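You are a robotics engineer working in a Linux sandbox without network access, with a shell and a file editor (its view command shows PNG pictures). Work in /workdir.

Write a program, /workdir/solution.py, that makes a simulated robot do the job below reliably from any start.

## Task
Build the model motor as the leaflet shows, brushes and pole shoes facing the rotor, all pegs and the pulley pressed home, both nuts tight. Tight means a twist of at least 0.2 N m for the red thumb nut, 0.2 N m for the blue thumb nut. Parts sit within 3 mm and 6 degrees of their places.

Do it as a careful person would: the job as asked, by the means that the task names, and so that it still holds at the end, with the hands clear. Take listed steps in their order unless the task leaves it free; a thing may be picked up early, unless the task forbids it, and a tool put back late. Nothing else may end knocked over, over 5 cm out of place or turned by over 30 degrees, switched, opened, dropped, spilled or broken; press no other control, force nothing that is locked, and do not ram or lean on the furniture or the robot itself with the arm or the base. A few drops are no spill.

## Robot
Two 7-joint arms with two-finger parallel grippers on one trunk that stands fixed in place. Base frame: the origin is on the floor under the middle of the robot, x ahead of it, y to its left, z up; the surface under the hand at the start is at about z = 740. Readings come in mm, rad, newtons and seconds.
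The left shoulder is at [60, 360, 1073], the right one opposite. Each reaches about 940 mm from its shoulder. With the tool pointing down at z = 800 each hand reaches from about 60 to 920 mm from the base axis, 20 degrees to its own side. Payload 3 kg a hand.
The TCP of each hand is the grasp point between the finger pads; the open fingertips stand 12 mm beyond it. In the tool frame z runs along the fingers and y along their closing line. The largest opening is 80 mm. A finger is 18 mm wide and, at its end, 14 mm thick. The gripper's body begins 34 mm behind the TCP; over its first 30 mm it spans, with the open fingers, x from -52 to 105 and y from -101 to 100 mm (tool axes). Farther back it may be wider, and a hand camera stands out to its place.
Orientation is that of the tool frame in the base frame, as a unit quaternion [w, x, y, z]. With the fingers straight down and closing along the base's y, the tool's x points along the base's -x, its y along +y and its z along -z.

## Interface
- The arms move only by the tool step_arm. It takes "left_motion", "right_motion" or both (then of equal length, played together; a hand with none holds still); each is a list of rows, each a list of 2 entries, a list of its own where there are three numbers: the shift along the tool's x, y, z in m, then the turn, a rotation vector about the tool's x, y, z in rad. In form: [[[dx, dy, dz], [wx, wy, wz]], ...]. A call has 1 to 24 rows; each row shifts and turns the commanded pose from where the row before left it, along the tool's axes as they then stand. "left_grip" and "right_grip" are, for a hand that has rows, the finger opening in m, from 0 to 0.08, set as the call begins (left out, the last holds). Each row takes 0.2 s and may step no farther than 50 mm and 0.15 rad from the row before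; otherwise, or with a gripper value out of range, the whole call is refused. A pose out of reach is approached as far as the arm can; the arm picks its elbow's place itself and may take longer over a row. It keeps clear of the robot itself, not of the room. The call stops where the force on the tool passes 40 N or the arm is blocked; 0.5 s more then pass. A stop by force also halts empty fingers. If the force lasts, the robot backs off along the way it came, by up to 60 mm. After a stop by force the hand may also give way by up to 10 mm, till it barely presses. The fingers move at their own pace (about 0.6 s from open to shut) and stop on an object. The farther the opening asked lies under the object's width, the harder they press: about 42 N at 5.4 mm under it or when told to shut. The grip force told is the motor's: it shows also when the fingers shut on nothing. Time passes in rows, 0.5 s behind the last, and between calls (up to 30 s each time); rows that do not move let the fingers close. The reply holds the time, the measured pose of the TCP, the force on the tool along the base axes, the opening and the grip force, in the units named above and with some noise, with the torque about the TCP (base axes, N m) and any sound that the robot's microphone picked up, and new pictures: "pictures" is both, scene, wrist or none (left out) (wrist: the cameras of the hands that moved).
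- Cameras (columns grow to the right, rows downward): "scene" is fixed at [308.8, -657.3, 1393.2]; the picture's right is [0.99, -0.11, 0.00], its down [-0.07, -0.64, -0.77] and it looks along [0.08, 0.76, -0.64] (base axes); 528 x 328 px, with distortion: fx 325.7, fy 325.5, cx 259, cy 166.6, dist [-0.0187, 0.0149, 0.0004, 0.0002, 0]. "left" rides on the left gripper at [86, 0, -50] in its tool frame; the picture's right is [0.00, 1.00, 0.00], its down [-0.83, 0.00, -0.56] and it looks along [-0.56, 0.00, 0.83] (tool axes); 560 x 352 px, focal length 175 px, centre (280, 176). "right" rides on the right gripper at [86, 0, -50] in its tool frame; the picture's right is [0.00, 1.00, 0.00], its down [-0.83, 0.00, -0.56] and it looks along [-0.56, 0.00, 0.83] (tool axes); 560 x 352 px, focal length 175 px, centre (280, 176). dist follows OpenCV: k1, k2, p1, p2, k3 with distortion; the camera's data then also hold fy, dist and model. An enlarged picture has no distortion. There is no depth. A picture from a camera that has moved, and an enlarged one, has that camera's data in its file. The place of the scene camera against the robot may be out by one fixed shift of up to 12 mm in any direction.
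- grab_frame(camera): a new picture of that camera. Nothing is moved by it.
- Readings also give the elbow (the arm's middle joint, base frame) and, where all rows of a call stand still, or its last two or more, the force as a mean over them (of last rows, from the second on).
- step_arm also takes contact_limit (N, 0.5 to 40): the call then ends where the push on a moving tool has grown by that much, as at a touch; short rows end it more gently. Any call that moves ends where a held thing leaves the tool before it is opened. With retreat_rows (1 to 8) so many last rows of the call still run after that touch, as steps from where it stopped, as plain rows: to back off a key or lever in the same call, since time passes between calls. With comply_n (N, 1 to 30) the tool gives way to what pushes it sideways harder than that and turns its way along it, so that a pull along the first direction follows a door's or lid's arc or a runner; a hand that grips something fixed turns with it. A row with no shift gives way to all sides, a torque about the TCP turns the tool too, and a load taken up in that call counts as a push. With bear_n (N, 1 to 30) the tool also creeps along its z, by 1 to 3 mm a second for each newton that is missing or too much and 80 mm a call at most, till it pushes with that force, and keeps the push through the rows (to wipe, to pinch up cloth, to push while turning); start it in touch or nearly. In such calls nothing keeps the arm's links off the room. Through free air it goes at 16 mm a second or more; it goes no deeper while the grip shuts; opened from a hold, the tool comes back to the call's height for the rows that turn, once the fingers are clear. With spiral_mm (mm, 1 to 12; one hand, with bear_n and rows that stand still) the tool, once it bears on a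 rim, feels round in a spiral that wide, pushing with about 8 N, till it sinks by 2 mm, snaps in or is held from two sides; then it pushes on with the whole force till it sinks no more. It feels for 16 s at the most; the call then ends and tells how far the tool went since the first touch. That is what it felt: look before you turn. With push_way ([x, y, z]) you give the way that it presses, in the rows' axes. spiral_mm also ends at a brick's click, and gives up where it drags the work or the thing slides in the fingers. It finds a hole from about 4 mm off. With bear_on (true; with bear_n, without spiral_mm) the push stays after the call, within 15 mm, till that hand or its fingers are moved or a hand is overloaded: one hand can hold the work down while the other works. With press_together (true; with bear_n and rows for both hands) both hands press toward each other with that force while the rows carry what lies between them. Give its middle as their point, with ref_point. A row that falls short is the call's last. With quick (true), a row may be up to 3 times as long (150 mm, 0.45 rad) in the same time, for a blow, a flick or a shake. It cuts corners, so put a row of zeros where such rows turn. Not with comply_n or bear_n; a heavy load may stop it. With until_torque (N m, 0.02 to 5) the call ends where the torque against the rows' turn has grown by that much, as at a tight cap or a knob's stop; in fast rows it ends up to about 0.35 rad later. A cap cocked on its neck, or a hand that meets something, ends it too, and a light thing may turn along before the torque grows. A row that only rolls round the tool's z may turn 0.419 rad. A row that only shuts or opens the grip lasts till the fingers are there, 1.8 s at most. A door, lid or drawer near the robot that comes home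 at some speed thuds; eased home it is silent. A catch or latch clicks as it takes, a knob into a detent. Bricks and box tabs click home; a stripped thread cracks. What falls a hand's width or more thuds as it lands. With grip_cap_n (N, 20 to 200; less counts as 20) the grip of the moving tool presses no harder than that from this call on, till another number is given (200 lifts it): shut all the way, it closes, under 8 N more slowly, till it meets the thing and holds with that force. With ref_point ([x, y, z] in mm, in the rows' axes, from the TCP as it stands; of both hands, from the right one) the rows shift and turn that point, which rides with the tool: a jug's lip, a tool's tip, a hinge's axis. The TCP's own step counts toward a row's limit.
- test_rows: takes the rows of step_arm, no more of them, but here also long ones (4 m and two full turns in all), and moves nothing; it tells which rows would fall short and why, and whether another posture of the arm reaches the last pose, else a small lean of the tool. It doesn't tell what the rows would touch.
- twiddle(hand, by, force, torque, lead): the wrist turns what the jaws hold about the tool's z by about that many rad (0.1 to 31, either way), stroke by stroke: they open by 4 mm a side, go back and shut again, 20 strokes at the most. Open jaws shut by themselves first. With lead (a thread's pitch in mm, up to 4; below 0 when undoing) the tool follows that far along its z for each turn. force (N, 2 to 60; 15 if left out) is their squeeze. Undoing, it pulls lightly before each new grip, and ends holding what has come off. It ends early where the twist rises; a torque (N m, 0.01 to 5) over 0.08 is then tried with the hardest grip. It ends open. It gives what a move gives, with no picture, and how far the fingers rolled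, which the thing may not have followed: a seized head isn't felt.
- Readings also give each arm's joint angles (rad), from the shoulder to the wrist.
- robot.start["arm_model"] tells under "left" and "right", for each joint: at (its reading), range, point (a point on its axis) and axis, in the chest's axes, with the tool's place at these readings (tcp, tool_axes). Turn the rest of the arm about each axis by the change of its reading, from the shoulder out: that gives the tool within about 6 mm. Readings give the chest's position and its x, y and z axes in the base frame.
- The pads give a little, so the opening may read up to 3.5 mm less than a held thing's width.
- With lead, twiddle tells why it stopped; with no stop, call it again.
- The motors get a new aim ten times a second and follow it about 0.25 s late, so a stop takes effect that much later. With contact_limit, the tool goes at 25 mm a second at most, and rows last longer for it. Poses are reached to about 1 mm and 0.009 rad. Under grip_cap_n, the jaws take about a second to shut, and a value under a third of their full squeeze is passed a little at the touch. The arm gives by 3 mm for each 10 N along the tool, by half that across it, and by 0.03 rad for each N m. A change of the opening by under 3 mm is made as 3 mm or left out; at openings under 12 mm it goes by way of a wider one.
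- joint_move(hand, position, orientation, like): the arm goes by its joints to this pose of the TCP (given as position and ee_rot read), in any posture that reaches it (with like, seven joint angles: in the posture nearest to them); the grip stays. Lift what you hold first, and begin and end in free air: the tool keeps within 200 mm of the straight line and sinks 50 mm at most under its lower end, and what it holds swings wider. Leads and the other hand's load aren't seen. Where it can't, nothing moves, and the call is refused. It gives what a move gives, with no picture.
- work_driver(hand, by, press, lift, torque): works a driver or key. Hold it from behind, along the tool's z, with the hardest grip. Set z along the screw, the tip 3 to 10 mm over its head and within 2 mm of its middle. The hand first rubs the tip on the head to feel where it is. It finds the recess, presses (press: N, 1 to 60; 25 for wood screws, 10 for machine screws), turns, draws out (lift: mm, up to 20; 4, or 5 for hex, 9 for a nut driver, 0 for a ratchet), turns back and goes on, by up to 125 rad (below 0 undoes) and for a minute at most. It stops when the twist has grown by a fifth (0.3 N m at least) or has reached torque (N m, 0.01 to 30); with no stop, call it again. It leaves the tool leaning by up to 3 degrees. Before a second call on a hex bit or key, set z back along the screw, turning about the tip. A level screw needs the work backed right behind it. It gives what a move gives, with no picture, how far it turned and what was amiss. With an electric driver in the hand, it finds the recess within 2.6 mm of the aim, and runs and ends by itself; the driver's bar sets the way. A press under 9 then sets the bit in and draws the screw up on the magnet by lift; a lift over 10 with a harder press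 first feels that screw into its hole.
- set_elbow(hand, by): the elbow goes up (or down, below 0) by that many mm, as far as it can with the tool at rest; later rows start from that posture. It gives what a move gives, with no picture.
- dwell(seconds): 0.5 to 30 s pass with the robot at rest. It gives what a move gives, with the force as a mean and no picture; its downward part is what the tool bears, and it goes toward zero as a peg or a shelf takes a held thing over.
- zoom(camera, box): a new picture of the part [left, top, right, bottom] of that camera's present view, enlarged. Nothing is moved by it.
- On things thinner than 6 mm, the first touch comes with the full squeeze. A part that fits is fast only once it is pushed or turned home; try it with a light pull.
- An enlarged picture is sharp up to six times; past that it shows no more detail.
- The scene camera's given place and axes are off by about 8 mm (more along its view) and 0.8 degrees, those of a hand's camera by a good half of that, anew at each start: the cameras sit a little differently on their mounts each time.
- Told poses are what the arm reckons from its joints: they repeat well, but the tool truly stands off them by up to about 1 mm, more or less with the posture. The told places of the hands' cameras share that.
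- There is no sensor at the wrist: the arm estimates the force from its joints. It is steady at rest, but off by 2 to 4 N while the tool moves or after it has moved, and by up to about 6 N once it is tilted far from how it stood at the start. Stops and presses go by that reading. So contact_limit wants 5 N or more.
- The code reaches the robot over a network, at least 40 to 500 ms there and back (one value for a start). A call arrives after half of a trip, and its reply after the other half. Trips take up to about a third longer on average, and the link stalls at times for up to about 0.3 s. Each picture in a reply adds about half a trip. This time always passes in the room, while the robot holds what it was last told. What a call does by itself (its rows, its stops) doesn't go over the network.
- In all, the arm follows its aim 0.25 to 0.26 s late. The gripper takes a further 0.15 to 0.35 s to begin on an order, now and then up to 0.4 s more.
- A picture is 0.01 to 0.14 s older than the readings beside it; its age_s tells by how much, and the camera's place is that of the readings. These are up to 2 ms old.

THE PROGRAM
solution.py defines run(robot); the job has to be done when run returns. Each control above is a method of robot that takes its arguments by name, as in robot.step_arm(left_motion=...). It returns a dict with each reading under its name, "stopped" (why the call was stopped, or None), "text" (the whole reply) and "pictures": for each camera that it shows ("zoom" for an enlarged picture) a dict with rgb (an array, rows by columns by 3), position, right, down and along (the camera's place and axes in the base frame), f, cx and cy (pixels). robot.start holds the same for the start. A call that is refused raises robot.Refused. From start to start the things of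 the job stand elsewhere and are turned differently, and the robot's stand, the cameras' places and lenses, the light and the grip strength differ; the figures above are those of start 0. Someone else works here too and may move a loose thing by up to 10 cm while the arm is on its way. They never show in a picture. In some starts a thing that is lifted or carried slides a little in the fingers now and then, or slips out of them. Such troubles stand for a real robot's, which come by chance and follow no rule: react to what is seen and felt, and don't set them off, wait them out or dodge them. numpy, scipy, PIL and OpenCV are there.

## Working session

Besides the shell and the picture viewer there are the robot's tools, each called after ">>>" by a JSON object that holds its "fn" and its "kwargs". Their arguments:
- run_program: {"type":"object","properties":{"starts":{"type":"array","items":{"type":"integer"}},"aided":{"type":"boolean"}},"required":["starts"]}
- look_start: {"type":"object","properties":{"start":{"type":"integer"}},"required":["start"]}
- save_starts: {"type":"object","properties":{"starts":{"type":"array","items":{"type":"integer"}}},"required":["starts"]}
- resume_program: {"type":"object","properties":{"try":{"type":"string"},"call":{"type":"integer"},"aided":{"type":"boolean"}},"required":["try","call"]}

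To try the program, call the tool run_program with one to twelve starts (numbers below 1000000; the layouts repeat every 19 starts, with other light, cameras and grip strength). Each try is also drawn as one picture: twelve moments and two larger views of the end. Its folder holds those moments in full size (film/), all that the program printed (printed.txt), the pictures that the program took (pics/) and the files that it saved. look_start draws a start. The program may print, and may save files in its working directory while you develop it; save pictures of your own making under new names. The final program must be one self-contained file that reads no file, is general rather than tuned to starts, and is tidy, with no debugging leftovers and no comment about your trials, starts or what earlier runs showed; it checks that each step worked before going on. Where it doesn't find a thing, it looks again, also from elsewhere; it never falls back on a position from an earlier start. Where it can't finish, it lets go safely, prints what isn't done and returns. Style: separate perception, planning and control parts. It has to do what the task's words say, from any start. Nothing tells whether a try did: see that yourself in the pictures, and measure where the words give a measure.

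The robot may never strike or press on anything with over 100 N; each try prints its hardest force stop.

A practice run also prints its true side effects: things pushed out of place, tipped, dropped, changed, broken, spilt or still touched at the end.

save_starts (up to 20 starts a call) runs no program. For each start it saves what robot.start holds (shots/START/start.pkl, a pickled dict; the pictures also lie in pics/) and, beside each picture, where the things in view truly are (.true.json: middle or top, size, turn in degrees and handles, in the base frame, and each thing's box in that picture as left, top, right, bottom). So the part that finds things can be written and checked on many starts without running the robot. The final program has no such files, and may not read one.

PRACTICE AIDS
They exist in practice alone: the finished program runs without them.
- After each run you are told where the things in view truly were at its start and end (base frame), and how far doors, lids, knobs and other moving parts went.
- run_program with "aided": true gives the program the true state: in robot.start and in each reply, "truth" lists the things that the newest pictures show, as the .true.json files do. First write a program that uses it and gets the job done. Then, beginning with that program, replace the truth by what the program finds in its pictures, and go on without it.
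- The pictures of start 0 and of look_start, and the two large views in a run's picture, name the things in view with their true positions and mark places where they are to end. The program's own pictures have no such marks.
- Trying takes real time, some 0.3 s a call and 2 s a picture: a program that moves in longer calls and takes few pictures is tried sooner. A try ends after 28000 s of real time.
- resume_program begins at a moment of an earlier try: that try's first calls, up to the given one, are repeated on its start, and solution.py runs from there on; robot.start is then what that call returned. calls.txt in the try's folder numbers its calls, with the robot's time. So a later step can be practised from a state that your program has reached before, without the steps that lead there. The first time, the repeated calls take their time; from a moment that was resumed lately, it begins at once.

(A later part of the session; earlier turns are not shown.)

```bash
cd /workdir && sed -n 341,660p src/f_planner.py
```

```text
    def placing(self, part, side, grasp):
        """The best Stop at which an arm brings the part home as it holds it, or None."""
        if not self.may_place(part, side):
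            return None
        seat, cloud = self.scene.seat_of(part), self.around_seat(part)
        costs = [(self.placing_cost(part, grasp.moved(twin), seat, cloud, True), twin) for twin in part.twins]

        def complete(twin):
            stop = self.stop(side, grasp, seat @ twin)
            return stop and (stop.cost, stop)

        return cheapest([pair for pair in costs if pair[0] is not None], complete)[1]

    def meeting(self, part, side, giving, taking):
        """Stops of the giving and the taking arm at which they can both hold the part, or None."""
        grasps = {side: giving, self.other(side): taking}
        left, right = grasps["left"].tool[:3, 2], grasps["right"].tool[:3, 2]
        facing = left @ right < -0.8
        across = unit(right - left + 1e-3 * grasps["left"].tool[:3, 0])
        down = giving.tool[:3, 0] if left @ right < -0.99 else left + right
        level = frame_from((0, 0, 0), across, across * (across @ down) - down)
        level = inverse(pose((giving.contact + taking.contact) / 2) @ level)
        base = self.scene.base.middle
        spots = [(np.clip(base[0], 430, 500), np.clip(base[1] + y, -130, 130)) for y in (-170, 170)]
        spots.sort(key=lambda spot: -abs(spot[1] - base[1]))
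        rolls = range(-180, 180, 45) if facing else (-50, -25, 0, 25, 50)
        candidates = [((roll / 60) ** 2 * (not facing) + (yaw / 50) ** 2, turn("z", yaw) @ turn("y", roll) @ level)
                      for roll in rolls for yaw in (-35, 0, 35)]
        cloud = self.scene.cloud(np.r_[spots[0], TABLE + 100], 330, part)

        def complete(attitude):
            for height in (100, 130, 165, 210):
                frame = shift(*spots[0], TABLE + height) @ attitude
                if all(self.in_free_air(frame @ grasp.tool, self.boxes(grasp.opening, part, grasp), cloud)
                       for grasp in grasps.values()):
                    stops = [self.stop(name, grasp, frame) for name, grasp in grasps.items()]
                    if all(stops) and self.limbs_apart(*stops):
                        return stops[0].cost + stops[1].cost + height / 200, stops
                    if height > 140:
                        break
            return None

        return cheapest(candidates, complete, 6)

    def limbs_apart(self, one, other):
        limbs = [self.kinematics[stop.side].limb(stop.joints) for stop in (one, other)]
        return np.linalg.norm(limbs[0][:, None] - limbs[1], axis=2).min() > 2 * LIMB_RADIUS + 15

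    def within_reach(self, side, options, each):
        """(cost, Stop) for the cheapest (cost, grasp, frame) options that an arm reaches; so many for each width."""
        stops, families, failed, kept = [], set(), collections.Counter(), collections.Counter()
        for cost, grasp, frame in sorted(options, key=first):
            if kept[grasp.width] < each and failed[kind_of(grasp, frame)] < 40 and grasp.family not in families:
                stop = self.stop(side, grasp, frame)
                if stop:
                    stops.append((cost + stop.cost, stop))
                    kept[grasp.width] += 1
                    families.update([grasp.family] if stop.cost < 0.5 else [])
                else:
                    failed[kind_of(grasp, frame)] += 1
        return stops

    def homes(self, part, side, places, each):
        return self.within_reach(side, places, each) if self.may_place(part, side) else []

    def regripping(self, part):
        """The Stop at which to take hold of a part again that stands on its seat, or None."""
        places = [(cost, grasp, part.frame) for cost, grasp, _ in self.place_options(part)]
        return min((pair for side in self.kinematics for pair in self.homes(part, side, places, 6)),
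                   key=first, default=(0, None))[1]

    @staticmethod
    def takeovers(part, giving, places):
        """(cost, grasp) for second hands that fit beside the first and can bring the part to one of the places."""
        options = [(cost, stop.grasp.moved(twin)) for cost, stop in places for twin in part.twins]
        options = [(cost, grasp) for cost, grasp in options if grasp.tool[:3, 2] @ giving.tool[:3, 2] < 0.6][:600]
        rooms = np.full(len(options), 9.0)
        for one, other in ((0, 0), (0, 18), (0, 45), (18, 0), (45, 0)):
            live = np.flatnonzero(rooms > 1.5)
            if len(live):
                rooms[live] = np.minimum(rooms[live], hands_apart(
                    giving.moved(back=one), [options[k][1].moved(back=other) for k in live]))
        return sorted(((cost + cramp(room), grasp) for (cost, grasp), room in zip(options, rooms) if room > 1.5), key=first)

    def handover(self, part, side, giving):
        """The giving and the taking Stop for passing a held part to a hand that can bring it home, or None."""
        places = self.homes(part, self.other(side), self.place_options(part), 60)
        return cheapest(self.takeovers(part, giving, places), functools.partial(self.meeting, part, side, giving), 8)[1]

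    def picking(self, part):
        """The Stop at which to take a part so that it can be brought home, or None."""
        picks, places = self.pick_options(part), self.place_options(part)
        if not picks or not places:
            return None
        families = collections.defaultdict(list)
        for option in sorted(places, key=first):
            families[option[1].family].append(option)

        def directly(side, grasp):
            stop, options = self.stop(side, grasp, part.frame), families[grasp.family]
            lasts = self.homes(part, side, options, 6) if stop else []
            return (stop.cost + min(lasts, key=first)[0] - options[0][0], stop) if lasts else None

        def by_handover(stop, taking):
            cost, stops = self.meeting(part, stop.side, stop.grasp, taking)
            return stops and (cost, stop)

        sides = self.sides_for(part.middle)
        best = cheapest([(cost + families[grasp.family][0][0] + bias, side, grasp) for cost, grasp, _ in picks
                         if grasp.family in families for bias, side in sides], directly)
        if best[0] > min(picks, key=first)[0] + min(places, key=first)[0] + self.HANDOVER_COST:
            pairs = []
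            for bias, side in sides:
                lasts = self.homes(part, self.other(side), places, 60)
                pairs += [(cost + more + bias + self.HANDOVER_COST, stop, taking)
                          for cost, stop in self.within_reach(side, picks, 30)
                          for more, taking in self.takeovers(part, stop.grasp, lasts)[:4]]
            best = min(best, cheapest(pairs, by_handover), key=first)
        return best[1]

    def blocker(self, part, at_seat=True):
        """A loose part that lies on this one or, with at_seat, where it has to go; or None."""
        seat = self.scene.seat_of(part)
        above = [(shift(z=rise) @ part.frame, -1.5) for rise in (5, 12, 25)]
        on_the_way = [(pose(-out * seat[:3, :3] @ part.way) @ seat, 2.0) for out in (0, part.travel + 5) if at_seat]
        for other, (frame, margin) in itertools.product(self.scene.loose(part), above + on_the_way):
            if np.linalg.norm(other.middle - carry(frame, part.shape.middle)) < part.shape.radius + other.shape.radius \
                    and part.shape.depth(carry(inverse(frame), other.cloud)).min() < margin:
                return other
        return None

    def hindrance(self, part, plan):
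        """A loose part nearby without which, or else without which and its fellows, plan(part) succeeds; or None."""
        def distance(other):
            return min(np.linalg.norm(other.middle - place) for place in (part.middle, self.scene.seat_of(part)[:3, 3]))

        def succeeds_without(others):
            with self.scene.supposing(dict.fromkeys(others)):
                return plan(part) is not None

        near = [other for other in sorted(self.scene.loose(part), key=distance) if distance(other) < 125][:4]
        if not near or not succeeds_without(near):
            return None
        for other in near[:0:-1] + near[:1]:
            rest = [kept for kept in near if kept is not other]
            near = rest if rest and succeeds_without(rest) else near
        return near[0]

    def best_of(self, picks, point):
        """The cheapest Stop that either arm makes of some pick options at a point, or None."""
        return min(((bias + cost, stop) for bias, side in self.sides_for(point)
                    for cost, stop in self.within_reach(side, picks, 8)), key=first, default=(0, None))[1]

    def lifting(self, part, skews=(0,)):
        """The Stop at which to take a part just to lay it elsewhere, or None."""
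        return self.best_of(self.pick_options(part, skews), part.middle)

    def righting(self, part):
        """The Stop at which to take a part that has fallen over, so that it can be set right again; or None."""
        if max((part.frame @ twin)[2, :3] @ part.rests[0][0] for twin in part.twins) > 0.9:
            return None
        picks = [(cost + min(map(first, restings(part, grasp, leanings(part, grasp)))), grasp, frame)
                 for cost, grasp, frame in self.pick_options(part)]
        return self.best_of([pick for pick in picks if pick[0] < 16], part.middle)

    def gets_shut_in(self, part):
        """Whether no hand will get at a part once the parts before it stand on the base."""
        place = self.scene.parts.index(part)
        frames = {other: self.scene.seat_of(other) if k < place else None for k, other in enumerate(self.scene.parts)}
        with self.scene.supposing({**frames, part: part.frame}):
            return self.lifting(part) is None

    def on_known_ground(self, points):
        """Which points lie amid the places where things have been seen to lie."""
        seen = [thing.middle[:2] for thing in self.scene.things(*self.scene.fixtures)]
        self.ground = np.unique(np.vstack([self.ground, np.round(seen)]), axis=0)
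        border = ConvexHull(self.ground).equations
        return (points[..., :2] @ border[:, :2].T + border[:, 2]).max(axis=-1) < 6

    def dragging(self, part):
        """(Stop, last tool pose) for sliding a part under the fingertips to where it can be taken, or None."""
        start, outline = part.frame, part.cloud
        centre = carry(start, part.shape.skin_points.mean(axis=0))
        top = outline[np.linalg.norm(outline[:, :2] - centre[:2], axis=1) < 14, 2].max()
        cloud = self.scene.cloud(centre, 380, part)
        beside = KDTree(cloud[cloud[:, 2] > outline[:, 2].min() + 1])
        least = min(beside.query(outline[::3])[0].min() - 1, 4)
        span = part.span if abs(start[2, 2]) > 0.99 else 0.0
        presses = [frame_from((*centre[:2], top + 12), turn("z", yaw)[:3, :3] @ (start[:3, 1] if span else X), -Z) @ shift(x)
                   for x in (0, -3, 3) for yaw in range(0, 360, 180 if span else 15)]
        presses.sort(key=lambda tool: -room_for(hand_boxes(round(span)), tool, cloud, 5))

        def change(share, length, way, yaw):
            return pose(centre + share * length * turn("z", way)[:3, 0]) @ turn("z", share * yaw) @ pose(-centre)

        def complete(*move):
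            path = [change(share, *move) for share in np.linspace(0, 1, 3 + int(move[0] + abs(move[2])) // 10)]
            if not self.on_known_ground(carry(path[-1], centre)) or any(
                    beside.query(carry(step, outline[::3]), distance_upper_bound=5)[0].min() < least for step in path):
                return None
            for share in (0.7, 1):
                with self.scene.supposing({part: change(share, *move) @ start}):
                    if self.lifting(part) is None:
                        return None
            for tool, (_, side) in itertools.product(presses[:24], sorted(self.sides_for(centre))):
                if room_along(hand_boxes(round(span)), [step @ tool for step in [shift(z=40), *path]], cloud) > 2:
                    stop = self.stop(side, Grasp(inverse(start) @ tool, span, np.zeros(3)), start)
                    if stop and self.kinematics[side].solve(path[-1] @ tool, stop.joints) is not None:
                        return 0.0, (stop, path[-1] @ tool)
            return None

        moves = itertools.product((0, 20, 35, 55, 80, 110, 150), range(0, 360, 30), (0, 45, -45, 80, -80) if span else (0,))
        return cheapest([(length / 30 + abs(yaw) / 60, length, way, yaw) for length, way, yaw in moves
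                         if length or (yaw and not way)], complete, 60)[1]

    def free_spots(self, part):
        """(cost, point) of spots with room for a part: on the holders, or on the table amid the job's things."""
        things = self.scene.things(part)
        spots = np.mgrid[250:760:15, -560:560:15, TABLE:TABLE + 1].reshape(3, -1).T
        levels = [spots[self.on_known_ground(spots - 20 * X)]]
        tops = [(x, y, HOLDER_HEIGHT) for x in (-12, 0, 12) for y in (-25, 0, 25)]
        levels += [carry(holder.frame, tops) for holder in self.scene.holders if holder.frame is not None]
        cloud, found = np.vstack([thing.cloud[::3] for thing in things]), []
        tall = KDTree(np.vstack([cloud[cloud[:, 2] > TABLE + 65, :2], (0, 0)]))
        for spots in levels:
            room = KDTree(cloud[cloud[:, 2] > spots[0, 2] + 1.5, :2]).query(spots[:, :2])[0] - min(part.shape.radius, 55)
            away = np.linalg.norm(spots - part.middle, axis=1)
            costs = np.maximum(35 - room, 0) / 8 + away / 200 + 2 * (away < 70)
            costs += np.abs(spots[:, 0] - 480) / 150 + np.maximum(np.abs(spots[:, 1]) - 330, 0) / 100
            costs += np.maximum(140 - tall.query(spots[:, :2])[0], 0) / 15
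            found += [(costs[k], spots[k]) for k in np.argsort(costs) if room[k] > 5][:4]
        return found

    def laying(self, part, side, grasp, righted=False):
        """The Stop at which an arm lays a held part on a free spot, or None.

        It is laid on any face that it rests on or, if it is to be righted, the way it usually lies.
        """
        attitudes = leanings(part, grasp) if righted else [
            (0, attitude) for attitude in most_upright(part, grasp, part.shape.stable_ups or [Z])[:2]]
        poses = restings(part, grasp, attitudes + [(20 if righted else 12, pose(rotation=part.frame[:3, :3]))])
        candidates = [(cost + more, pose(spot) @ turn("z", yaw) @ resting)
                      for cost, spot in self.free_spots(part) for more, resting in poses for yaw in range(0, 360, 45)]
        finished = [carry(self.scene.seat_of(other), other.shape.cloud[::3]) for other in self.scene.parts
                    if self.scene.base.frame is not None]

        def complete(frame):
            tool = frame @ grasp.tool
            cloud = np.vstack([self.scene.cloud(tool[:3, 3], 250, part), *finished])
            cloud = cloud[cloud[:, 2] > carry(frame, part.shape.corners)[:, 2].min() + 1.5]
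            room = room_along(self.boxes(grasp.opening, part, grasp), (tool, shift(z=25) @ tool), cloud)
            stop = self.stop(side, grasp, frame) if room > 4 else None
            return stop and (stop.cost, stop)

        return cheapest(candidates, complete, 40)[1]

    @staticmethod
    def sides_for(point):
        """(cost, side) of the arms that may work at a point."""
        return [(max(-sign * point[1], 0) / 150, side) for side, sign in (("left", 1), ("right", -1))
                if sign * point[1] > -470]

    @staticmethod
    def boxes(opening, part=None, grasp=None):
        """The hand's boxes, with one more for a part that it holds."""
        middles, halves = hand_boxes(round(opening))
        if part is None:
            return middles, halves
        corners = carry(inverse(grasp.tool), part.shape.corners)
        low, high = corners.min(axis=0), corners.max(axis=0)
        return np.vstack([middles, (low + high) / 2]), np.vstack([halves, (high - low) / 2])

    @staticmethod
    def in_free_air(tool, boxes, cloud, margin=18.0):
        return lowest_points(boxes, tool).min() > TABLE + 45 and room_for(boxes, tool, cloud, margin) >= margin

    def legs(self, side, start, end, is_free, depth):
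        """Postures that lead from one posture to another, bent up and outwards at most depth times over; or None."""
        kinematics = self.kinematics[side]
        if all(map(is_free, np.linspace(start, end, 14)[1:-1])):
            return kinematics.legs(start, end)
        first_tool, tool, last_tool = (kinematics.forward(joints)[0] for joints in np.linspace(start, end, 3))
        tool[2, 3] = max(tool[2, 3], (first_tool[2, 3] + last_tool[2, 3]) / 2)
        for outwards, rise in ((0, 20), (0, 60), (60, 30), (0, 110), (120, 60), (0, 180)) if depth else ():
            middle = kinematics.solve(pose(outwards * unit(tool[:3, 3] * (1, 1, 0)) + rise * UP) @ tool, (start + end) / 2)
            if middle is not None and is_free(middle, 15):
                there = self.legs(side, start, middle, is_free, depth - 1)
                onwards = there and self.legs(side, middle, end, is_free, depth - 1)
                return onwards and there + onwards
        return None

    def way(self, side, joints, target, goal, boxes, cloud, headroom):
        """How far to rise before a move by the joints, and its postures up to one over the target; or None."""
        kinematics = self.kinematics[side]
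        here = kinematics.forward(joints)[0]

        @functools.lru_cache(maxsize=None)
        def raised(at_end, rise):
            tool = shift(z=rise) @ (target if at_end else here)
            return kinematics.solve(tool, goal if at_end else joints) if self.in_free_air(tool, boxes, cloud) else None

        def is_free(posture, spare=0):
            tool = shift(z=-8 - headroom - spare) @ kinematics.forward(posture)[0]
            return self.in_free_air(tool, boxes, cloud) and self.limb_is_clear(side, posture)

        choices = itertools.product((0, 30, 65, 110, 170, 250), (0, 30, 65, 110, 170, 250), (0, 3))
        for before, after, depth in sorted(choices, key=lambda choice: choice[0] + choice[1] + max(choice) + 60 * choice[2]):
            start, end = raised(False, before), raised(True, after)
            if start is not None and end is not None and (legs := self.legs(side, start, end, is_free, depth)):
                return before, legs
        return None
```

```bash
cd /workdir && cat src/i_lookout.py
```

```text
# ======================================================================================
# Perception with the arms: surveys of the table and close looks
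# ======================================================================================

SURVEY_HEIGHT = TABLE + 380
SURVEY_SPOTS = [(660, 480), (430, 480), (430, 160), (660, 160)]
BASE_AREA = ((300, 750), (-400, 400))
LEAFLET_AREA = ((520, 950), (-400, 400))
DOUBTFUL = 0.3
RISEN = 1.4


def looking_at(point, distance, yaw, tilt=0.0):
    """The tool pose whose camera has a point in the middle of its picture."""
    attitude = turn("z", yaw) @ turn("y", tilt) @ DOWN
    camera = attitude @ NOMINAL_MOUNT
    return pose(point - distance * camera[:3, 2] - camera[:3, 3]) @ attitude


def looking_down_from(eye):
    """The tool pose for a wide view of the table under a point."""
    attitude = turn("y", 21) @ DOWN
    return pose(eye - carry(attitude, NOMINAL_MOUNT[:3, 3])) @ attitude


class Lookout:
    """Keeps the scene true to what the hand cameras show."""

    def __init__(self, scene, mover):
        self.scene, self.mover, self.planner = scene, mover, mover.planner
        self.rounds = 0

    def panoramas_from(self, arm, eyes):
        """Wide views from those of the points that the arm gets to, if need be drawn in towards its shoulder."""
        views = []
        for eye in eyes:
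            inward = unit((arm.kinematics.points[0] - eye) * (1, 1, 0))
            if self.mover.visit(arm, [looking_down_from(eye + step * inward) for step in (0, 40, 80, 130, -50)]):
                views.append(arm.panorama())
        return views

    def panoramas(self):
        """Views of the whole table, as (arm, view); every round takes them from other places."""
        offset = np.array([(0, 0, 0), (-35, -70, -30), (25, 60, 0), (-60, 30, -50)][self.rounds % 4])
        self.rounds += 1
        taken = []
        for side in ("left", "right"):
            arm = self.mover.take_turn(side)
            eyes = [offset + (x, SIGN[side] * y, SURVEY_HEIGHT) for x, y in SURVEY_SPOTS]
            taken += [(arm, view) for view in self.panoramas_from(arm, eyes)]
        return taken

    def first_survey(self):
        """Finds the leaflet and the base, measures the cameras on the base, and finds everything else."""
        scene, mistaken = self.scene, []
        for _ in range(3):
            taken = self.panoramas()
            views = [view for _, view in taken]
            self.find_leaflet(views)
            belief, frame = max((find(scene.base, [view], BASE_AREA, scene.bodies() + mistaken) for view in views), key=first)
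            if belief < 0.15:
                continue
            scene.base.frame = frame
            if not self.calibrate(self.mover.arms["left"], taken):
                mistaken = [] if mistaken else [scene.base.body]
            elif self.calibrate(self.mover.arms["right"], taken):
                self.find_leaflet(views)
                return self.search(views, self.job_area())
            scene.base.frame = None
        raise Trouble("the base was not found")

    def job_area(self):
        x, y, _ = self.scene.base.middle if self.scene.base.frame is not None else self.scene.base.last_seen
        return (x - 290, x + 280), (y - 520, y + 520)

    def find_leaflet(self, views):
        foot = Thing("leaflet", leaflet_foot_shape(), [(Z, 5.2)], [np.eye(4)])
        foot.headings = (-40, 40)
        finds = [find(foot, [view], LEAFLET_AREA, []) for view in views if view.camera[0, 3] > 550]
        frames = [fit_pose(foot.shape, views, frame @ shift(y=k * LEAFLET_PANEL), (4, 4, 0.1, 0.1, 0.1, 1))
                  for belief, frame in sorted(finds, key=first)[-3:] if belief > 0.1 for k in range(-2, 3)]
        if frames:
            frame = max(frames, key=lambda place: edge_support(foot.shape, views, place, (), 1.2)[0])
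            self.scene.fixtures = [Thing("leaflet", leaflet_shape(), [], [], frame)]

    def calibrate(self, arm, taken):
        """Measures how the camera sits on the hand from several views of the base. True if they agree."""
        base = self.scene.base
        self.mover.take_turn(arm.side)
        views = []
        for yaw, tilt, distance in ((0, 0, 330), (0, 34, 220), (-90, 0, 180), (0, 0, 150), (45, 0, 180)):
            if self.mover.visit(arm, [looking_at(base.frame[:3, 3], distance, SIGN[arm.side] * yaw * (1 + share) / 2,
                                                 share * tilt) for share in (1, 0.7, 0.4, 0)]):
                half = arm.picture_size / 2 / min(6, distance / 75)
                views.append(arm.picture([*(arm.picture_size / 2 - half), *(arm.picture_size / 2 + half)]))
        if len(views) < 3:
            return False
        wide = [view for by, view in taken if by is arm]
        onto_base, fits = views_onto(base.middle, wide), []
        for offset in itertools.product((0, 12, -12), repeat=2):
            fits += [fit_mount(base.shape, views, onto_base, shift(*offset) @ base.frame @ other, arm.mount)
                     for other in BASE_LOOK_ALIKES]
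            support, mount, frame = max(fits, key=first)
            if support > 0.7:
                break
        if support < SURE:
            return False
        arm.mount, base.frame = mount, frame
        for view in wide:
            view.camera = view.tool @ mount
        return True

    def held(self):
        return [arm.load.part for arm in self.mover.arms.values() if arm.load]

    def search(self, views, area):
        """Looks for the things whose places are not known, the large ones first; unsure finds get a closer look."""
        scene = self.scene
        if scene.base.frame is None:
            self.search_motor(views, area)
        parts = sorted((part for part in scene.parts if not part.mounted), key=lambda part: -part.shape.radius)
        missing = [thing for thing in scene.holders + parts if thing.frame is None]
        for thing in missing:
            belief, frame = find(thing, views, area, scene.bodies())
            if belief > SURE:
                self.accept(thing, frame)
        for thing in [thing for thing in missing if thing.frame is None]:
            mistaken = []
            while thing.frame is None and len(mistaken) < 2:
                belief, frame = find(thing, views, area, scene.bodies(), mistaken)
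                if belief < DOUBTFUL:
                    break
                mistaken.append(frame)
                frame = self.confirm(thing, frame) if belief < SURE else frame
                if frame is not None:
                    self.accept(thing, frame)

    def confirm(self, thing, frame):
        """Looks at a supposed find from two sides; gives its better pose, or None if it is not there."""
        shape, others, views = thing.shape, self.scene.bodies(), []
        middle = carry(frame, shape.middle)
        arm = self.mover.free_arm(middle)
        for yaw in (-35, 35):
            if self.mover.visit(arm, [looking_at(middle, distance + shape.radius, yaw * share, tilt)
                                      for distance in (150, 210) for share in (1, 0.5) for tilt in (15, 0)]):
                views.append(arm.picture_of(carry(frame, shape.corners), 15))
        if not views:
            return None
        frame = fit_pose(shape, views, frame, (3, 3, 3, 5, 5, 5), (4, 3, 2, 1.2, 0.8), others)
        sound = edge_support(shape, views, frame, others)[0] > 0.45 and overlap(shape, frame, others) < 4
        return out_of_table(shape, frame) if sound else None

    def reconsider(self, part):
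        """Takes a fresh look at a part's surroundings, and a close one at the part."""
        self.look_around(part.middle)
        frame = None if part.frame is None else self.confirm(part, part.frame)
        if frame is not None:
            part.frame = frame

    def search_motor(self, views, area):
        scene = self.scene
        belief, frame = find(scene.motor(), views, area, [thing.body for thing in scene.things(*scene.mounted())])
        if belief > DOUBTFUL:
            scene.move_base(frame)

    def accept(self, thing, frame):
        """Notes a find; the rotor and the pulley come on rests of their own."""
        thing.frame = frame
        rests = {"rotor": rotor_rest_shape, "pulley": pulley_rest_shape}
        if thing.name in rests and thing.corners[:, 2].min() > TABLE + 2.5 and abs(frame[2, 0]) < 0.2:
            name = f"{thing.name} rest"
            others = [fixture for fixture in self.scene.fixtures if fixture.name != name]
            level = frame_from(frame[:3, 3], np.cross(UP, frame[:3, 0]), UP)
            self.scene.fixtures = others + [Thing(name, rests[thing.name](), [], [], level)]

    def review(self, views):
        """Refits what the views show well, and forgets the places of things that have gone from there."""
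        scene = self.scene
        for thing in [scene.motor(), *scene.holders, *scene.loose(*self.held())]:
            is_motor = thing.name == "motor"
            seeing = views_onto(thing.middle, views) if thing.frame is not None else []
            others = scene.bodies(*([scene.base, *scene.mounted()] if is_motor else [thing]))
            if not seeing or edge_support(thing.shape, seeing, thing.frame, others)[1] < 1.5 * min(thing.shape.radius, 50):
                continue
            spread = (2, 2, 0.2, 0.2, 0.2, 2) if thing.lies_at_rest() else (2, 2, 2, 3, 3, 3)
            frame = fit_pose(thing.shape, seeing, thing.frame, spread, (3, 2, 1.2), others)
            if edge_support(thing.shape, seeing, frame, others, 1.2)[0] < 0.4:
                (scene.forget_motor if is_motor else thing.forget)()
            elif is_motor:
                scene.move_base(frame)
            else:
                thing.frame = out_of_table(thing.shape, frame)

    def look_around(self, point):
        """Takes a fresh look at the surroundings of a point."""
        arm = self.mover.free_arm(point)
        x, y = np.clip(point[0], 400, 640), SIGN[arm.side] * max(SIGN[arm.side] * point[1], -130)
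        views = self.panoramas_from(arm, [np.array([x + dx, y + dy, SURVEY_HEIGHT - 40])
                                          for dx, dy in ((-25, 90), (25, -90))])
        if not views:
            return
        self.review(views)
        self.search(views, area_around(point, 200))

    def look_everywhere(self):
        views = [view for _, view in self.panoramas()]
        self.review(views)
        self.search(views, self.job_area())

    def locate(self, thing):
        """Makes sure that the places of a thing and of the motor are known."""
        both = thing, self.scene.base
        for sought in both:
            if sought.frame is None and sought.last_seen is not None:
                self.look_around(sought.last_seen)
            if sought.frame is None:
                self.look_everywhere()
        for sought in both:
            if sought.frame is None:
                raise Trouble(f"the {sought.name} was not found")

    def close_look(self, arm, part, views, spread=None):
        """Adds a close picture of a part to the views and refits it. True if the part is where it was thought."""
        views.append(arm.picture_of(part.corners))
        if spread is None:
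            spread = (2, 2, 0.4, 0.5, 0.5, 3) if part.lies_at_rest() else (2, 2, 2, 4, 4, 4)
        others = self.scene.bodies(part)
        frame = fit_pose(part.shape, views, part.frame, spread, others=others)
        if edge_support(part.shape, views[-1:], frame, others)[0] < DOUBTFUL:
            return False
        part.frame = frame
        return True

    def check_load(self, arm):
        """Measures how a part sits in the jaws. True if that is not as it was thought."""
        load, part = arm.load, arm.load.part
        in_tool = inverse(load.grasp.tool)
        pivot = carry(in_tool, load.grasp.contact)
        others = self.scene.bodies(part)

        def fitted(play, start=(0, 0, 0)):
            return fit_in_jaws(part.shape, view, others, in_tool, pivot, play, start)

        view = arm.picture_of(part.corners, 5)
        (support, found), (freely, slid) = fitted((0.3, 0.7)), fitted((3, 6))
        if max(support, freely) < 0.5:
            view = arm.picture_of(part.corners, 25)
            (support, found), (freely, slid) = fitted((0.3, 0.7)), fitted((3, 6))
            for angles in ((0, -10, 10, -20, 20), range(30, 340, 15)):
                starts = itertools.product((-6, 0, 6), (-6, 0, 6, 12), angles if max(support, freely) < 0.5 else ())
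                freely, slid = max([(freely, slid)] + [fitted((3, 6), start) for start in starts], key=first)
        load.in_doubt = max(support, freely) < 0.33
        distance, angle = gap(pose(-pivot) @ slid @ inverse(found) @ pose(pivot), np.eye(4))
        has_slid = freely > 1.15 * support + 0.02 and (distance > 1.2 or angle > 1.5)
        in_tool = slid if has_slid else found
        reversed_ = part.name == "pulley" and not bore_is_as_thought(view, view.tool @ in_tool)
        tool = inverse(in_tool @ turn("z", 180 * reversed_))
        if not load.in_doubt:
            load.grasp = Grasp(tool, load.grasp.width, carry(tool, pivot), load.grasp.cost)
            part.frame = arm.tool @ inverse(tool)
        return has_slid or reversed_ or load.in_doubt

    def refit_motor(self, views):
        """Fits the motor to close views; more widely, and to the last alone, if it has been shoved. True if it fits."""
        scene = self.scene
        motor, others = scene.motor(), scene.bodies(scene.base, *scene.mounted())

        def fitted(some, start, spread, reaches):
            level = frame_from((*start[:2, 3], TABLE + BASE_HEIGHT), start[:3, 1] * (1, 1, 0), UP)
            frame = fit_pose(motor.shape, some, level, spread, reaches, others)
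            return edge_support(motor.shape, views[-1:], frame, others)[0], frame

        support, frame = fitted(views, motor.frame, (1.5, 1.5, 0.4, 0.1, 0.1, 0.5), (2.5, 2, 1.2, 0.8, 0.6))
        if support < 0.5:
            shoved = max((fitted(views[-1:], motor.frame @ shift(*offset), (4, 4, 0.4, 0.1, 0.1, 2), (4, 3, 2, 1.2, 0.8))
                          for offset in ((0, 0), (-5, 0), (5, 0), (-10, 0), (0, -5), (0, 5))), key=first)
            support, frame = shoved if shoved[0] > support + 0.1 else (support, frame)
        if support > DOUBTFUL:
            scene.move_base(frame)
        return support > DOUBTFUL

    def check_motor(self, arm, part, views):
        """Adds a picture of a part's seat to the views and refits the motor. True if it is about where it was thought."""
        seat = carry(self.scene.seat_of(part), part.shape.corners)
        views.append(arm.picture_of(seat[seat[:, 2] < seat[:, 2].min() + 35], 40))
        return self.refit_motor(views)

    def measure_seating(self, arm, part):
        """How far a part that was let go stands proud of its seat, or None if it is not there."""
        scene = self.scene
        view = arm.picture_of(part.corners, 16)
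        if not self.refit_motor([view, arm.picture_of(scene.base.corners)]):
            return None
        seat, others = scene.seat_of(part), scene.bodies(part)

        def standing(out):
            return seat @ pose(-out * part.way)

        def fitted(out, play):
            def in_camera(values, _):
                return inverse(view.camera) @ standing(out + values[0]) @ pose(values[1:])

            values = align(part.shape, [view], in_camera, (2, play, play, play), (2, 1.2, 0.8, 0.6), others)
            frame = standing(out + values[0]) @ pose(values[1:])
            return edge_support(part.shape, [view], frame, others)[0], out + values[0]

        for play in (0.15, 0.8):
            support, proud = max(fitted(out, play) for out in np.arange(0, part.travel + 2, 2.5))
            if support > DOUBTFUL:
                part.frame = standing(proud)
                return proud
        return None

    def inspect(self, part, yaws=(0, 80, -80, 160)):
        """Goes to measure a part's seating, from one side after another till it is seen there."""
        for yaw in yaws:
            middle = carry(self.scene.seat_of(part), part.shape.middle)
            arm = self.mover.free_arm(middle)
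            if self.mover.visit(arm, [looking_at(middle, distance + part.shape.radius, yaw) for distance in (130, 160, 190)]):
                proud = self.measure_seating(arm, part)
                if proud is not None:
                    return proud
        return None

    def is_flush(self, part):
        """Whether a part is down on its seat. From two opposite sides, its sideways play cancels out."""
        readings = [self.inspect(part, (yaw, yaw / 2, 0)) for yaw in (80, -80)]
        return None not in readings and np.mean(readings) < RISEN

    def check_seating(self, arm, part):
        """As measure_seating, but looks again from elsewhere before it gives None."""
        proud = self.measure_seating(arm, part)
        if proud is not None:
            return proud
        self.look_around(self.scene.base.middle)
        self.locate(self.scene.base)
        return self.inspect(part)
```

```bash
cd /workdir && cat src/j_fitter.py src/k_job.py
```

```text
# ======================================================================================
# Control: picking parts up, passing them on and bringing them home
# ======================================================================================

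TOUCH = 7.0
HOVER = 6.0
PITCH = 1.0
NUT_GRIP = 15.5
TIGHTENING = 0.35
TIGHT = 0.23


class Fitter:
    """The skills that handle one part."""

    def __init__(self, scene, mover, lookout):
        self.scene, self.mover, self.planner, self.lookout = scene, mover, mover.planner, lookout

    def close_on(self, arm, part, grasp, slack=0.0):
        """Shuts the jaws and checks by their width that they have the part."""
        arm.set_opening(0)
        if not -4.5 < arm.width - grasp.width < 1.5 + slack:
            arm.set_opening(max(grasp.opening, arm.width + JAW_PLAY))
            arm.glide(arm.aim @ shift(z=-45), stride=15)
            return False
        tool = inverse(part.frame) @ arm.tool
        tool = tool @ shift(y=(inverse(tool) @ grasp.tool)[1, 3])
        arm.load = Load(part, Grasp(tool, grasp.width, grasp.contact, grasp.cost), arm.width)
        return True

    def let_go(self, arm, back=45.0):
        opening, arm.load = arm.load.grasp.opening, None
        arm.set_opening(opening)
        arm.glide(arm.aim @ shift(z=-15), arm.aim @ shift(z=-back), stride=12)

    @staticmethod
    def lose_sight_of(thing, why):
        thing.forget()
        return Trouble(f"the {thing.name} {why}")

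    def approach(self, part, stop, opening):
        """Brings a hand to 40 mm short of a grasp, looking at the part twice on the way."""
        arm, views, in_part = self.mover.take_turn(stop.side), [], inverse(part.frame) @ stop.tool
        self.mover.travel(arm, stop.tool @ shift(z=-85), stop.joints, opening)
        if not self.lookout.close_look(arm, part, views):
            raise self.lose_sight_of(part, "is not where it was seen")
        self.mover.expect_free(arm, arm.glide(part.frame @ in_part @ shift(z=-40), stride=20))
        if not self.lookout.close_look(arm, part, views):
            raise self.lose_sight_of(part, "has moved")
        return arm

    @staticmethod
    def reach_in(arm, tool, opening=None):
        """Feels its way to a grasp; draws back and gives False if something is in the way."""
        start = arm.aim
        arm.glide(tool @ shift(z=-16), tool, stride=5, opening=opening, contact_limit=TOUCH)
        if gap(arm.tool, tool)[0] > 3:
            arm.glide(start, stride=15)
            return False
        return True

    def grip(self, part, stop):
        grasp, skew = stop.grasp, inverse(part.frame) @ stop.frame
        slack = gap(skew, np.eye(4))[1] / 4
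        arm = self.approach(part, stop, grasp.opening + slack)
        part.frame = part.frame @ skew
        tool = part.frame @ grasp.tool
        tool = shift(z=max(TABLE + 1.2 - lowest_points(hand_boxes(grasp.opening), tool).min(), 0)) @ tool
        if not self.reach_in(arm, tool) or not self.close_on(arm, part, grasp, slack):
            self.planner.shun(arm.side, tool)
            raise self.lose_sight_of(part, "could not be gripped as planned")
        return arm

    def pick(self, part, stop):
        arm = self.grip(part, stop)
        start = arm.aim
        if arm.glide(shift(z=12) @ start, stride=4, contact_limit=16)["stopped"]:
            arm.glide(start, stride=4, contact_limit=16)
            self.let_go(arm)
            raise self.lose_sight_of(part, "is caught on something")
        self.mover.expect_free(arm, arm.glide(shift(z=45) @ start, stride=10))
        self.lookout.check_load(arm)
        return arm

    def drag(self, part, stop, end):
        """Slides a part over the table under the fingertips."""
        change = end @ inverse(stop.tool)
        arm = self.approach(part, stop, stop.grasp.width)
        tool = part.frame @ stop.grasp.tool
        arm.glide(shift(z=8) @ tool, shift(z=-4) @ tool, stride=4, contact_limit=TOUCH)
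        arm.bear(-UP, 10, 2)
        arm.glide(change @ arm.aim, stride=6, bear_n=10)
        arm.glide(shift(z=50) @ arm.aim, stride=15)
        part.frame = change @ part.frame
        if not self.lookout.close_look(arm, part, []):
            part.forget()

    def hand_over(self, giver, giving, taking):
        part, taker, grasp, views = giver.load.part, giver.other, taking.grasp, []
        self.mover.travel(giver, giving.tool, giving.joints)
        if self.lookout.check_load(giver):
            return giver
        self.mover.travel(taker, part.frame @ grasp.tool @ shift(z=-70), taking.joints, grasp.opening)
        offset = np.eye(4)
        for back in (35, 0):
            held = part.frame
            part.frame = offset @ held
            if not self.lookout.close_look(taker, part, views, (1.5, 1.5, 1.5, 0.7, 0.7, 0.7)):
                taker.glide(taker.aim @ shift(z=-40), stride=20)
                raise Trouble(f"the {taker.side} hand does not see the {part.name}")
            seen, offset = part.frame, part.frame @ inverse(held)
            taker.glide(seen @ grasp.tool @ shift(z=-back), stride=5, contact_limit=TOUCH)
        part.frame = seen
        if gap(taker.tool, seen @ grasp.tool)[0] > 3:
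            taker.glide(taker.aim @ shift(z=-60), stride=15)
            raise Trouble(f"the {taker.side} hand could not reach the {part.name}")
        if not self.close_on(taker, part, grasp):
            raise Trouble(f"the {taker.side} hand did not grip the {part.name}")
        self.let_go(giver, 60)
        self.lookout.check_load(taker)
        return taker

    def lay_down(self, arm, righted=False):
        """Lays the held part on a free spot."""
        part = arm.load.part
        stop = self.planner.laying(part, arm.side, arm.load.grasp, righted)
        if stop is None:
            raise Trouble(f"there is no place for the {part.name}")
        self.mover.take_turn(arm.side)
        self.mover.travel(arm, shift(z=70) @ stop.tool, stop.joints)
        self.set_down(arm, stop.tool)
        if not self.lookout.close_look(arm, part, []):
            part.forget()

    def set_down(self, arm, tool=None):
        """Lowers the held part till it touches, at the tool pose or else straight below, and lets go."""
        tool = shift(z=TABLE - arm.load.part.corners[:, 2].min()) @ arm.aim if tool is None else tool
        if not arm.glide(shift(z=15) @ tool, stride=5, contact_limit=TOUCH)["stopped"]:
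            arm.glide(shift(z=-3) @ tool, stride=2.5, contact_limit=TOUCH)
        self.let_go(arm)

    @contextlib.contextmanager
    def braced_for(self, part):
        """Has the other hand hold the motor while a part is pushed on sideways."""
        if not part.goes_on_sideways:
            yield
            return
        stop, post = self.planner.bracing(), self.scene.parts[0]
        arm = self.mover.arms[stop.side]
        self.mover.travel(arm, stop.tool @ shift(z=-50), stop.joints, stop.grasp.opening)
        if not self.lookout.check_motor(arm, post, []) or not self.reach_in(arm, self.planner.bracing().tool):
            raise Trouble("the motor cannot be held")
        try:
            arm.set_opening(0)
            if abs(arm.width - stop.grasp.width) > 4:
                raise Trouble("the motor was not gripped")
            yield
        finally:
            arm.set_opening(stop.grasp.opening + 6)
            arm.glide(arm.aim @ shift(z=-60), stride=15)

    def bring_home(self, arm, stop):
        """Brings the held part onto its seat and lets go. False if things have shifted and it needs a new plan."""
        part, scene, views = arm.load.part, self.scene, []
        twin = inverse(scene.seat_of(part)) @ stop.frame

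        def tool_at(out):
            return scene.seat_of(part) @ pose(-out * part.way) @ twin @ arm.load.grasp.tool

        def all_in_place():
            if self.lookout.check_load(arm):
                return False
            if self.lookout.check_motor(arm, part, views):
                return True
            arm.glide(shift(z=40) @ arm.aim, stride=15)
            raise Displaced("the motor is not where it was seen")

        hover, part.fast = part.travel + HOVER, False
        self.mover.take_turn(arm.side)
        self.mover.travel(arm, shift(z=40) @ tool_at(hover), stop.joints)
        if not all_in_place():
            return False
        with self.braced_for(part):
            arm.glide(shift(z=38) @ tool_at(hover), tool_at(hover), stride=5, contact_limit=TOUCH)
            if not all_in_place():
                return False
            self.enter(arm, tool_at(hover - 2), tool_at(0))
            if not part.fast:
                self.finish(arm, tool_at(0))
            self.let_go(arm, 40)
        return True

    def enter(self, arm, start, home):
        """Starts a part into its seat, feeling round for it if it stands on the rim."""
        part = arm.load.part
        way = self.scene.seat_of(part)[:3, :3] @ part.way
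        pressed = part.fit == "pressed"

        def on_the_rim():
            entered = part.travel - (home[:3, 3] - arm.tool[:3, 3]) @ way
            return not part.fast and entered < part.bite

        arm.glide(start, pose((7 - part.travel) * way) @ home, stride=2, contact_limit=14 if pressed else TOUCH)
        if on_the_rim() and part.fit == "screwed":
            arm.bear(way, 5)
        if on_the_rim():
            arm.bear(way, 15 if pressed else 8, spiral_mm=2 if part.goes_on_sideways else 4)
        if on_the_rim() and not arm.glide(start, stride=2, contact_limit=TOUCH + 2)["stopped"]:
            arm.glide(shift(z=30) @ start, stride=6)
            raise Trouble(f"the {part.name} does not go in")

    def finish(self, arm, home):
        """Takes a part that has entered the rest of the way, as its fit asks."""
        part = arm.load.part
        way = self.scene.seat_of(part)[:3, :3] @ part.way
        home = pose(((home[:3, 3] - arm.aim[:3, 3]) @ way) * way) @ arm.aim
        if part.fit == "loose":
            arm.glide(pose(3 * way) @ home, stride=2.5, contact_limit=TOUCH + 2)
        elif part.fit == "pressed":
            self.press(arm, home, way)
        else:
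            self.screw(arm, home, way)

    @staticmethod
    def press(arm, home, way):
        """Presses ever harder till the part snaps home; the arm's own spring turns overshoot into force."""
        part = arm.load.part
        for overshoot, stride in ((7, 1.5), (11, 1.5), (15, 1.5), (17, 4), (20, 6)):
            arm.glide(pose(overshoot * way) @ home, stride=stride)
            if part.fast:
                break
        else:
            part.presses += 1
            part.fast = part.presses >= 3
        arm.glide(pose(((arm.tool[:3, 3] - home[:3, 3]) @ way) * way) @ home, stride=3)

    def screw(self, arm, home, way):
        """Runs a nut down its stud till it bears the twist, keeping the fingertips well over the bridge."""
        part = arm.load.part
        foot = home[:3, 3] + ((self.scene.seat_of(part)[:3, 3] - home[:3, 3]) @ way) * way

        def go_to(height):
            arm.glide(pose(foot - height * way, arm.tool[:3, :3]), stride=1.5, contact_limit=TOUCH)

        arm.bear(way, 5)
        if (foot - arm.tool[:3, 3]) @ way < NUT_GRIP + 2:
            arm.set_opening(arm.load.grasp.opening)
            go_to(NUT_GRIP + 4)
        for lead, force in [(PITCH, 15)] + 4 * [(0.01, 28)]:
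            reply = arm.call("twiddle", hand=arm.side, by=31, force=force, torque=TIGHTENING, lead=lead)
            arm.aim = arm.tool
            if arm.width < arm.load.width / 2:
                self.let_go(arm)
                raise self.lose_sight_of(part, "has come off its stud")
            go_to(NUT_GRIP)
            part.fast = self.twist_borne(arm, way) > (TIGHT if "twist" in reply["text"] else TIGHT + 0.08)
            if part.fast:
                return
            go_to(NUT_GRIP + 1)

    @staticmethod
    def twist_borne(arm, way):
        """Grips a nut hard, turns it a little further, lets go, and gives the twist with which it resisted."""
        def twist_after(degrees):
            arm.glide(arm.aim @ turn("z", degrees))
            return -arm.moment @ way

        arm.set_opening(0)
        loaded = [twist_after(degrees) for degrees in (3, 2, 2)]
        arm.set_opening(arm.load.grasp.opening)
        return np.median(loaded) - np.mean([twist_after(0) for _ in range(3)])

    def finish_again(self, part):
        """Takes hold of a part that is not yet home on its seat, and finishes it."""
        out = self.scene.standing_out(part)
        part.frame = self.scene.seat_of(part) @ pose(-out * part.way)
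        stop = self.planner.regripping(part)
        if stop is None:
            raise Trouble(f"no hand can get at the {part.name}")
        arm = self.grip(part, stop)
        with self.braced_for(part):
            self.finish(arm, self.scene.seat_of(part) @ stop.grasp.tool)
            self.let_go(arm, 40)
        return arm


# ======================================================================================
# The job
# ======================================================================================

ATTEMPTS = 8
HOME = {"loose": 1.5, "screwed": 1.5, "pressed": 2.5}
SKEWS = (-10, -5, 5, 10)


class Job:
    """Mounts the parts in the order of the leaflet."""

    def __init__(self, robot):
        self.scene = Scene()
        self.mover = Mover(robot, self.scene)
        self.planner = self.mover.planner
        self.lookout = Lookout(self.scene, self.mover)
        self.fitter = Fitter(self.scene, self.mover, self.lookout)

    def loaded_arm(self):
        return next((arm for arm in self.mover.arms.values() if arm.load), None)

    def put_aside(self, part, depth=3):
        """Lays a part elsewhere or, if no hand can take it where it lies, does something about that."""
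        planner, fitter = self.planner, self.fitter
        other = planner.blocker(part, False) if depth else None
        if other is None:
            if stop := planner.lifting(part) or planner.lifting(part, SKEWS):
                return fitter.lay_down(fitter.pick(part, stop))
            if drag := planner.dragging(part):
                return fitter.drag(part, *drag)
            other = depth and (planner.hindrance(part, planner.lifting) or planner.hindrance(part, planner.dragging))
        if not other:
            self.lookout.reconsider(part)
            raise Trouble(f"no hand can take the {part.name}")
        return self.put_aside(other, depth - 1)

    def get_ready(self, part=None):
        """Empties the hands of anything but the part, and makes sure of the base's place."""
        self.lookout.locate(self.scene.base)
        arm = self.loaded_arm()
        if arm and arm.load.part is not part:
            self.fitter.lay_down(arm)

    def clear_ground(self):
        """Moves the parts that the growing motor would shut in."""
        for part in self.scene.parts:
            for _ in range(6):
                try:
                    self.get_ready()
                    if part.last_seen is not None:
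                        self.lookout.locate(part)
                    if part.frame is None or not self.planner.gets_shut_in(part):
                        break
                    self.put_aside(part)
                except Trouble as trouble:
                    print(trouble)

    def fetch(self, part):
        """Clears the way for a part, rights it if need be, and picks it up."""
        planner, fitter = self.planner, self.fitter
        for _ in range(5):
            self.lookout.locate(part)
            if other := planner.blocker(part):
                self.put_aside(other)
            elif stop := planner.picking(part):
                return fitter.pick(part, stop)
            elif other := planner.hindrance(part, planner.picking):
                self.put_aside(other)
            elif stop := planner.righting(part):
                fitter.lay_down(fitter.pick(part, stop), righted=True)
            else:
                self.put_aside(part)
        raise Trouble(f"the way for the {part.name} is not clear")

    def deliver(self, arm):
        """Brings a held part home, by way of the other hand if need be."""
        part = arm.load.part
        for _ in range(7):
            if arm.load.in_doubt:
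                break
            stop = self.planner.placing(part, arm.side, arm.load.grasp)
            stops = None if stop else self.planner.handover(part, arm.side, arm.load.grasp)
            if stop:
                if self.fitter.bring_home(arm, stop):
                    return arm
            elif stops:
                arm = self.fitter.hand_over(arm, *stops)
            else:
                break
        self.fitter.lay_down(arm)
        raise Trouble(f"the {part.name} has to be taken afresh")

    def attempt(self, part):
        """One go at a part from whatever state it is in. True if it is home."""
        self.get_ready(part)
        arm = self.loaded_arm()
        if arm is None:
            self.lookout.locate(part)
        if arm is None and self.scene.standing_out(part) is not None:
            arm = self.fitter.finish_again(part)
        else:
            arm = self.deliver(arm or self.fetch(part))
        proud = self.lookout.check_seating(arm, part)
        if proud is None and self.scene.standing_out(part) is not None:
            part.forget()
        if proud is None:
            raise Trouble(f"the {part.name} is not on its seat")
        return proud < HOME[part.fit] and (part.fast or part.fit == "loose")

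    def mount(self, part):
        self.planner.shunned.clear()
        for _ in range(ATTEMPTS):
            try:
                part.mounted = self.attempt(part)
            except Displaced as trouble:
                print(trouble)
                self.scene.forget_motor()
            except Trouble as trouble:
                print(trouble)
            if part.mounted:
                return True
        return False

    def go_over(self, part):
        """Looks again at a part that was home, and counts it as not mounted if it has risen since."""
        part.mounted = False
        for _ in range(3):
            try:
                self.get_ready()
                part.mounted = part.fast = self.lookout.is_flush(part)
                return
            except Trouble as trouble:
                print(trouble)

    def build(self):
        self.lookout.first_survey()
        self.clear_ground()
        while part := next((part for part in self.scene.parts if not part.mounted), None):
            if not self.mount(part):
                return
            for other in part.levers:
                self.go_over(other)

    def wind_up(self):
        """Leaves nothing in the hands, and takes them clear of the work."""
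        for arm in self.mover.arms.values():
            for step in (self.fitter.lay_down, self.fitter.set_down):
                with contextlib.suppress(Trouble):
                    if arm.load:
                        step(arm)
        for arm in self.mover.arms.values():
            with contextlib.suppress(Trouble):
                self.mover.park(arm)

    def run(self):
        try:
            self.build()
        except Trouble as trouble:
            print(trouble)
        finally:
            self.wind_up()
            left_over = [part.name for part in self.scene.parts if not part.mounted]
            print("not done: " + ", ".join(left_over) if left_over else "the motor is built")


def run(robot):
    Job(robot).run()
```

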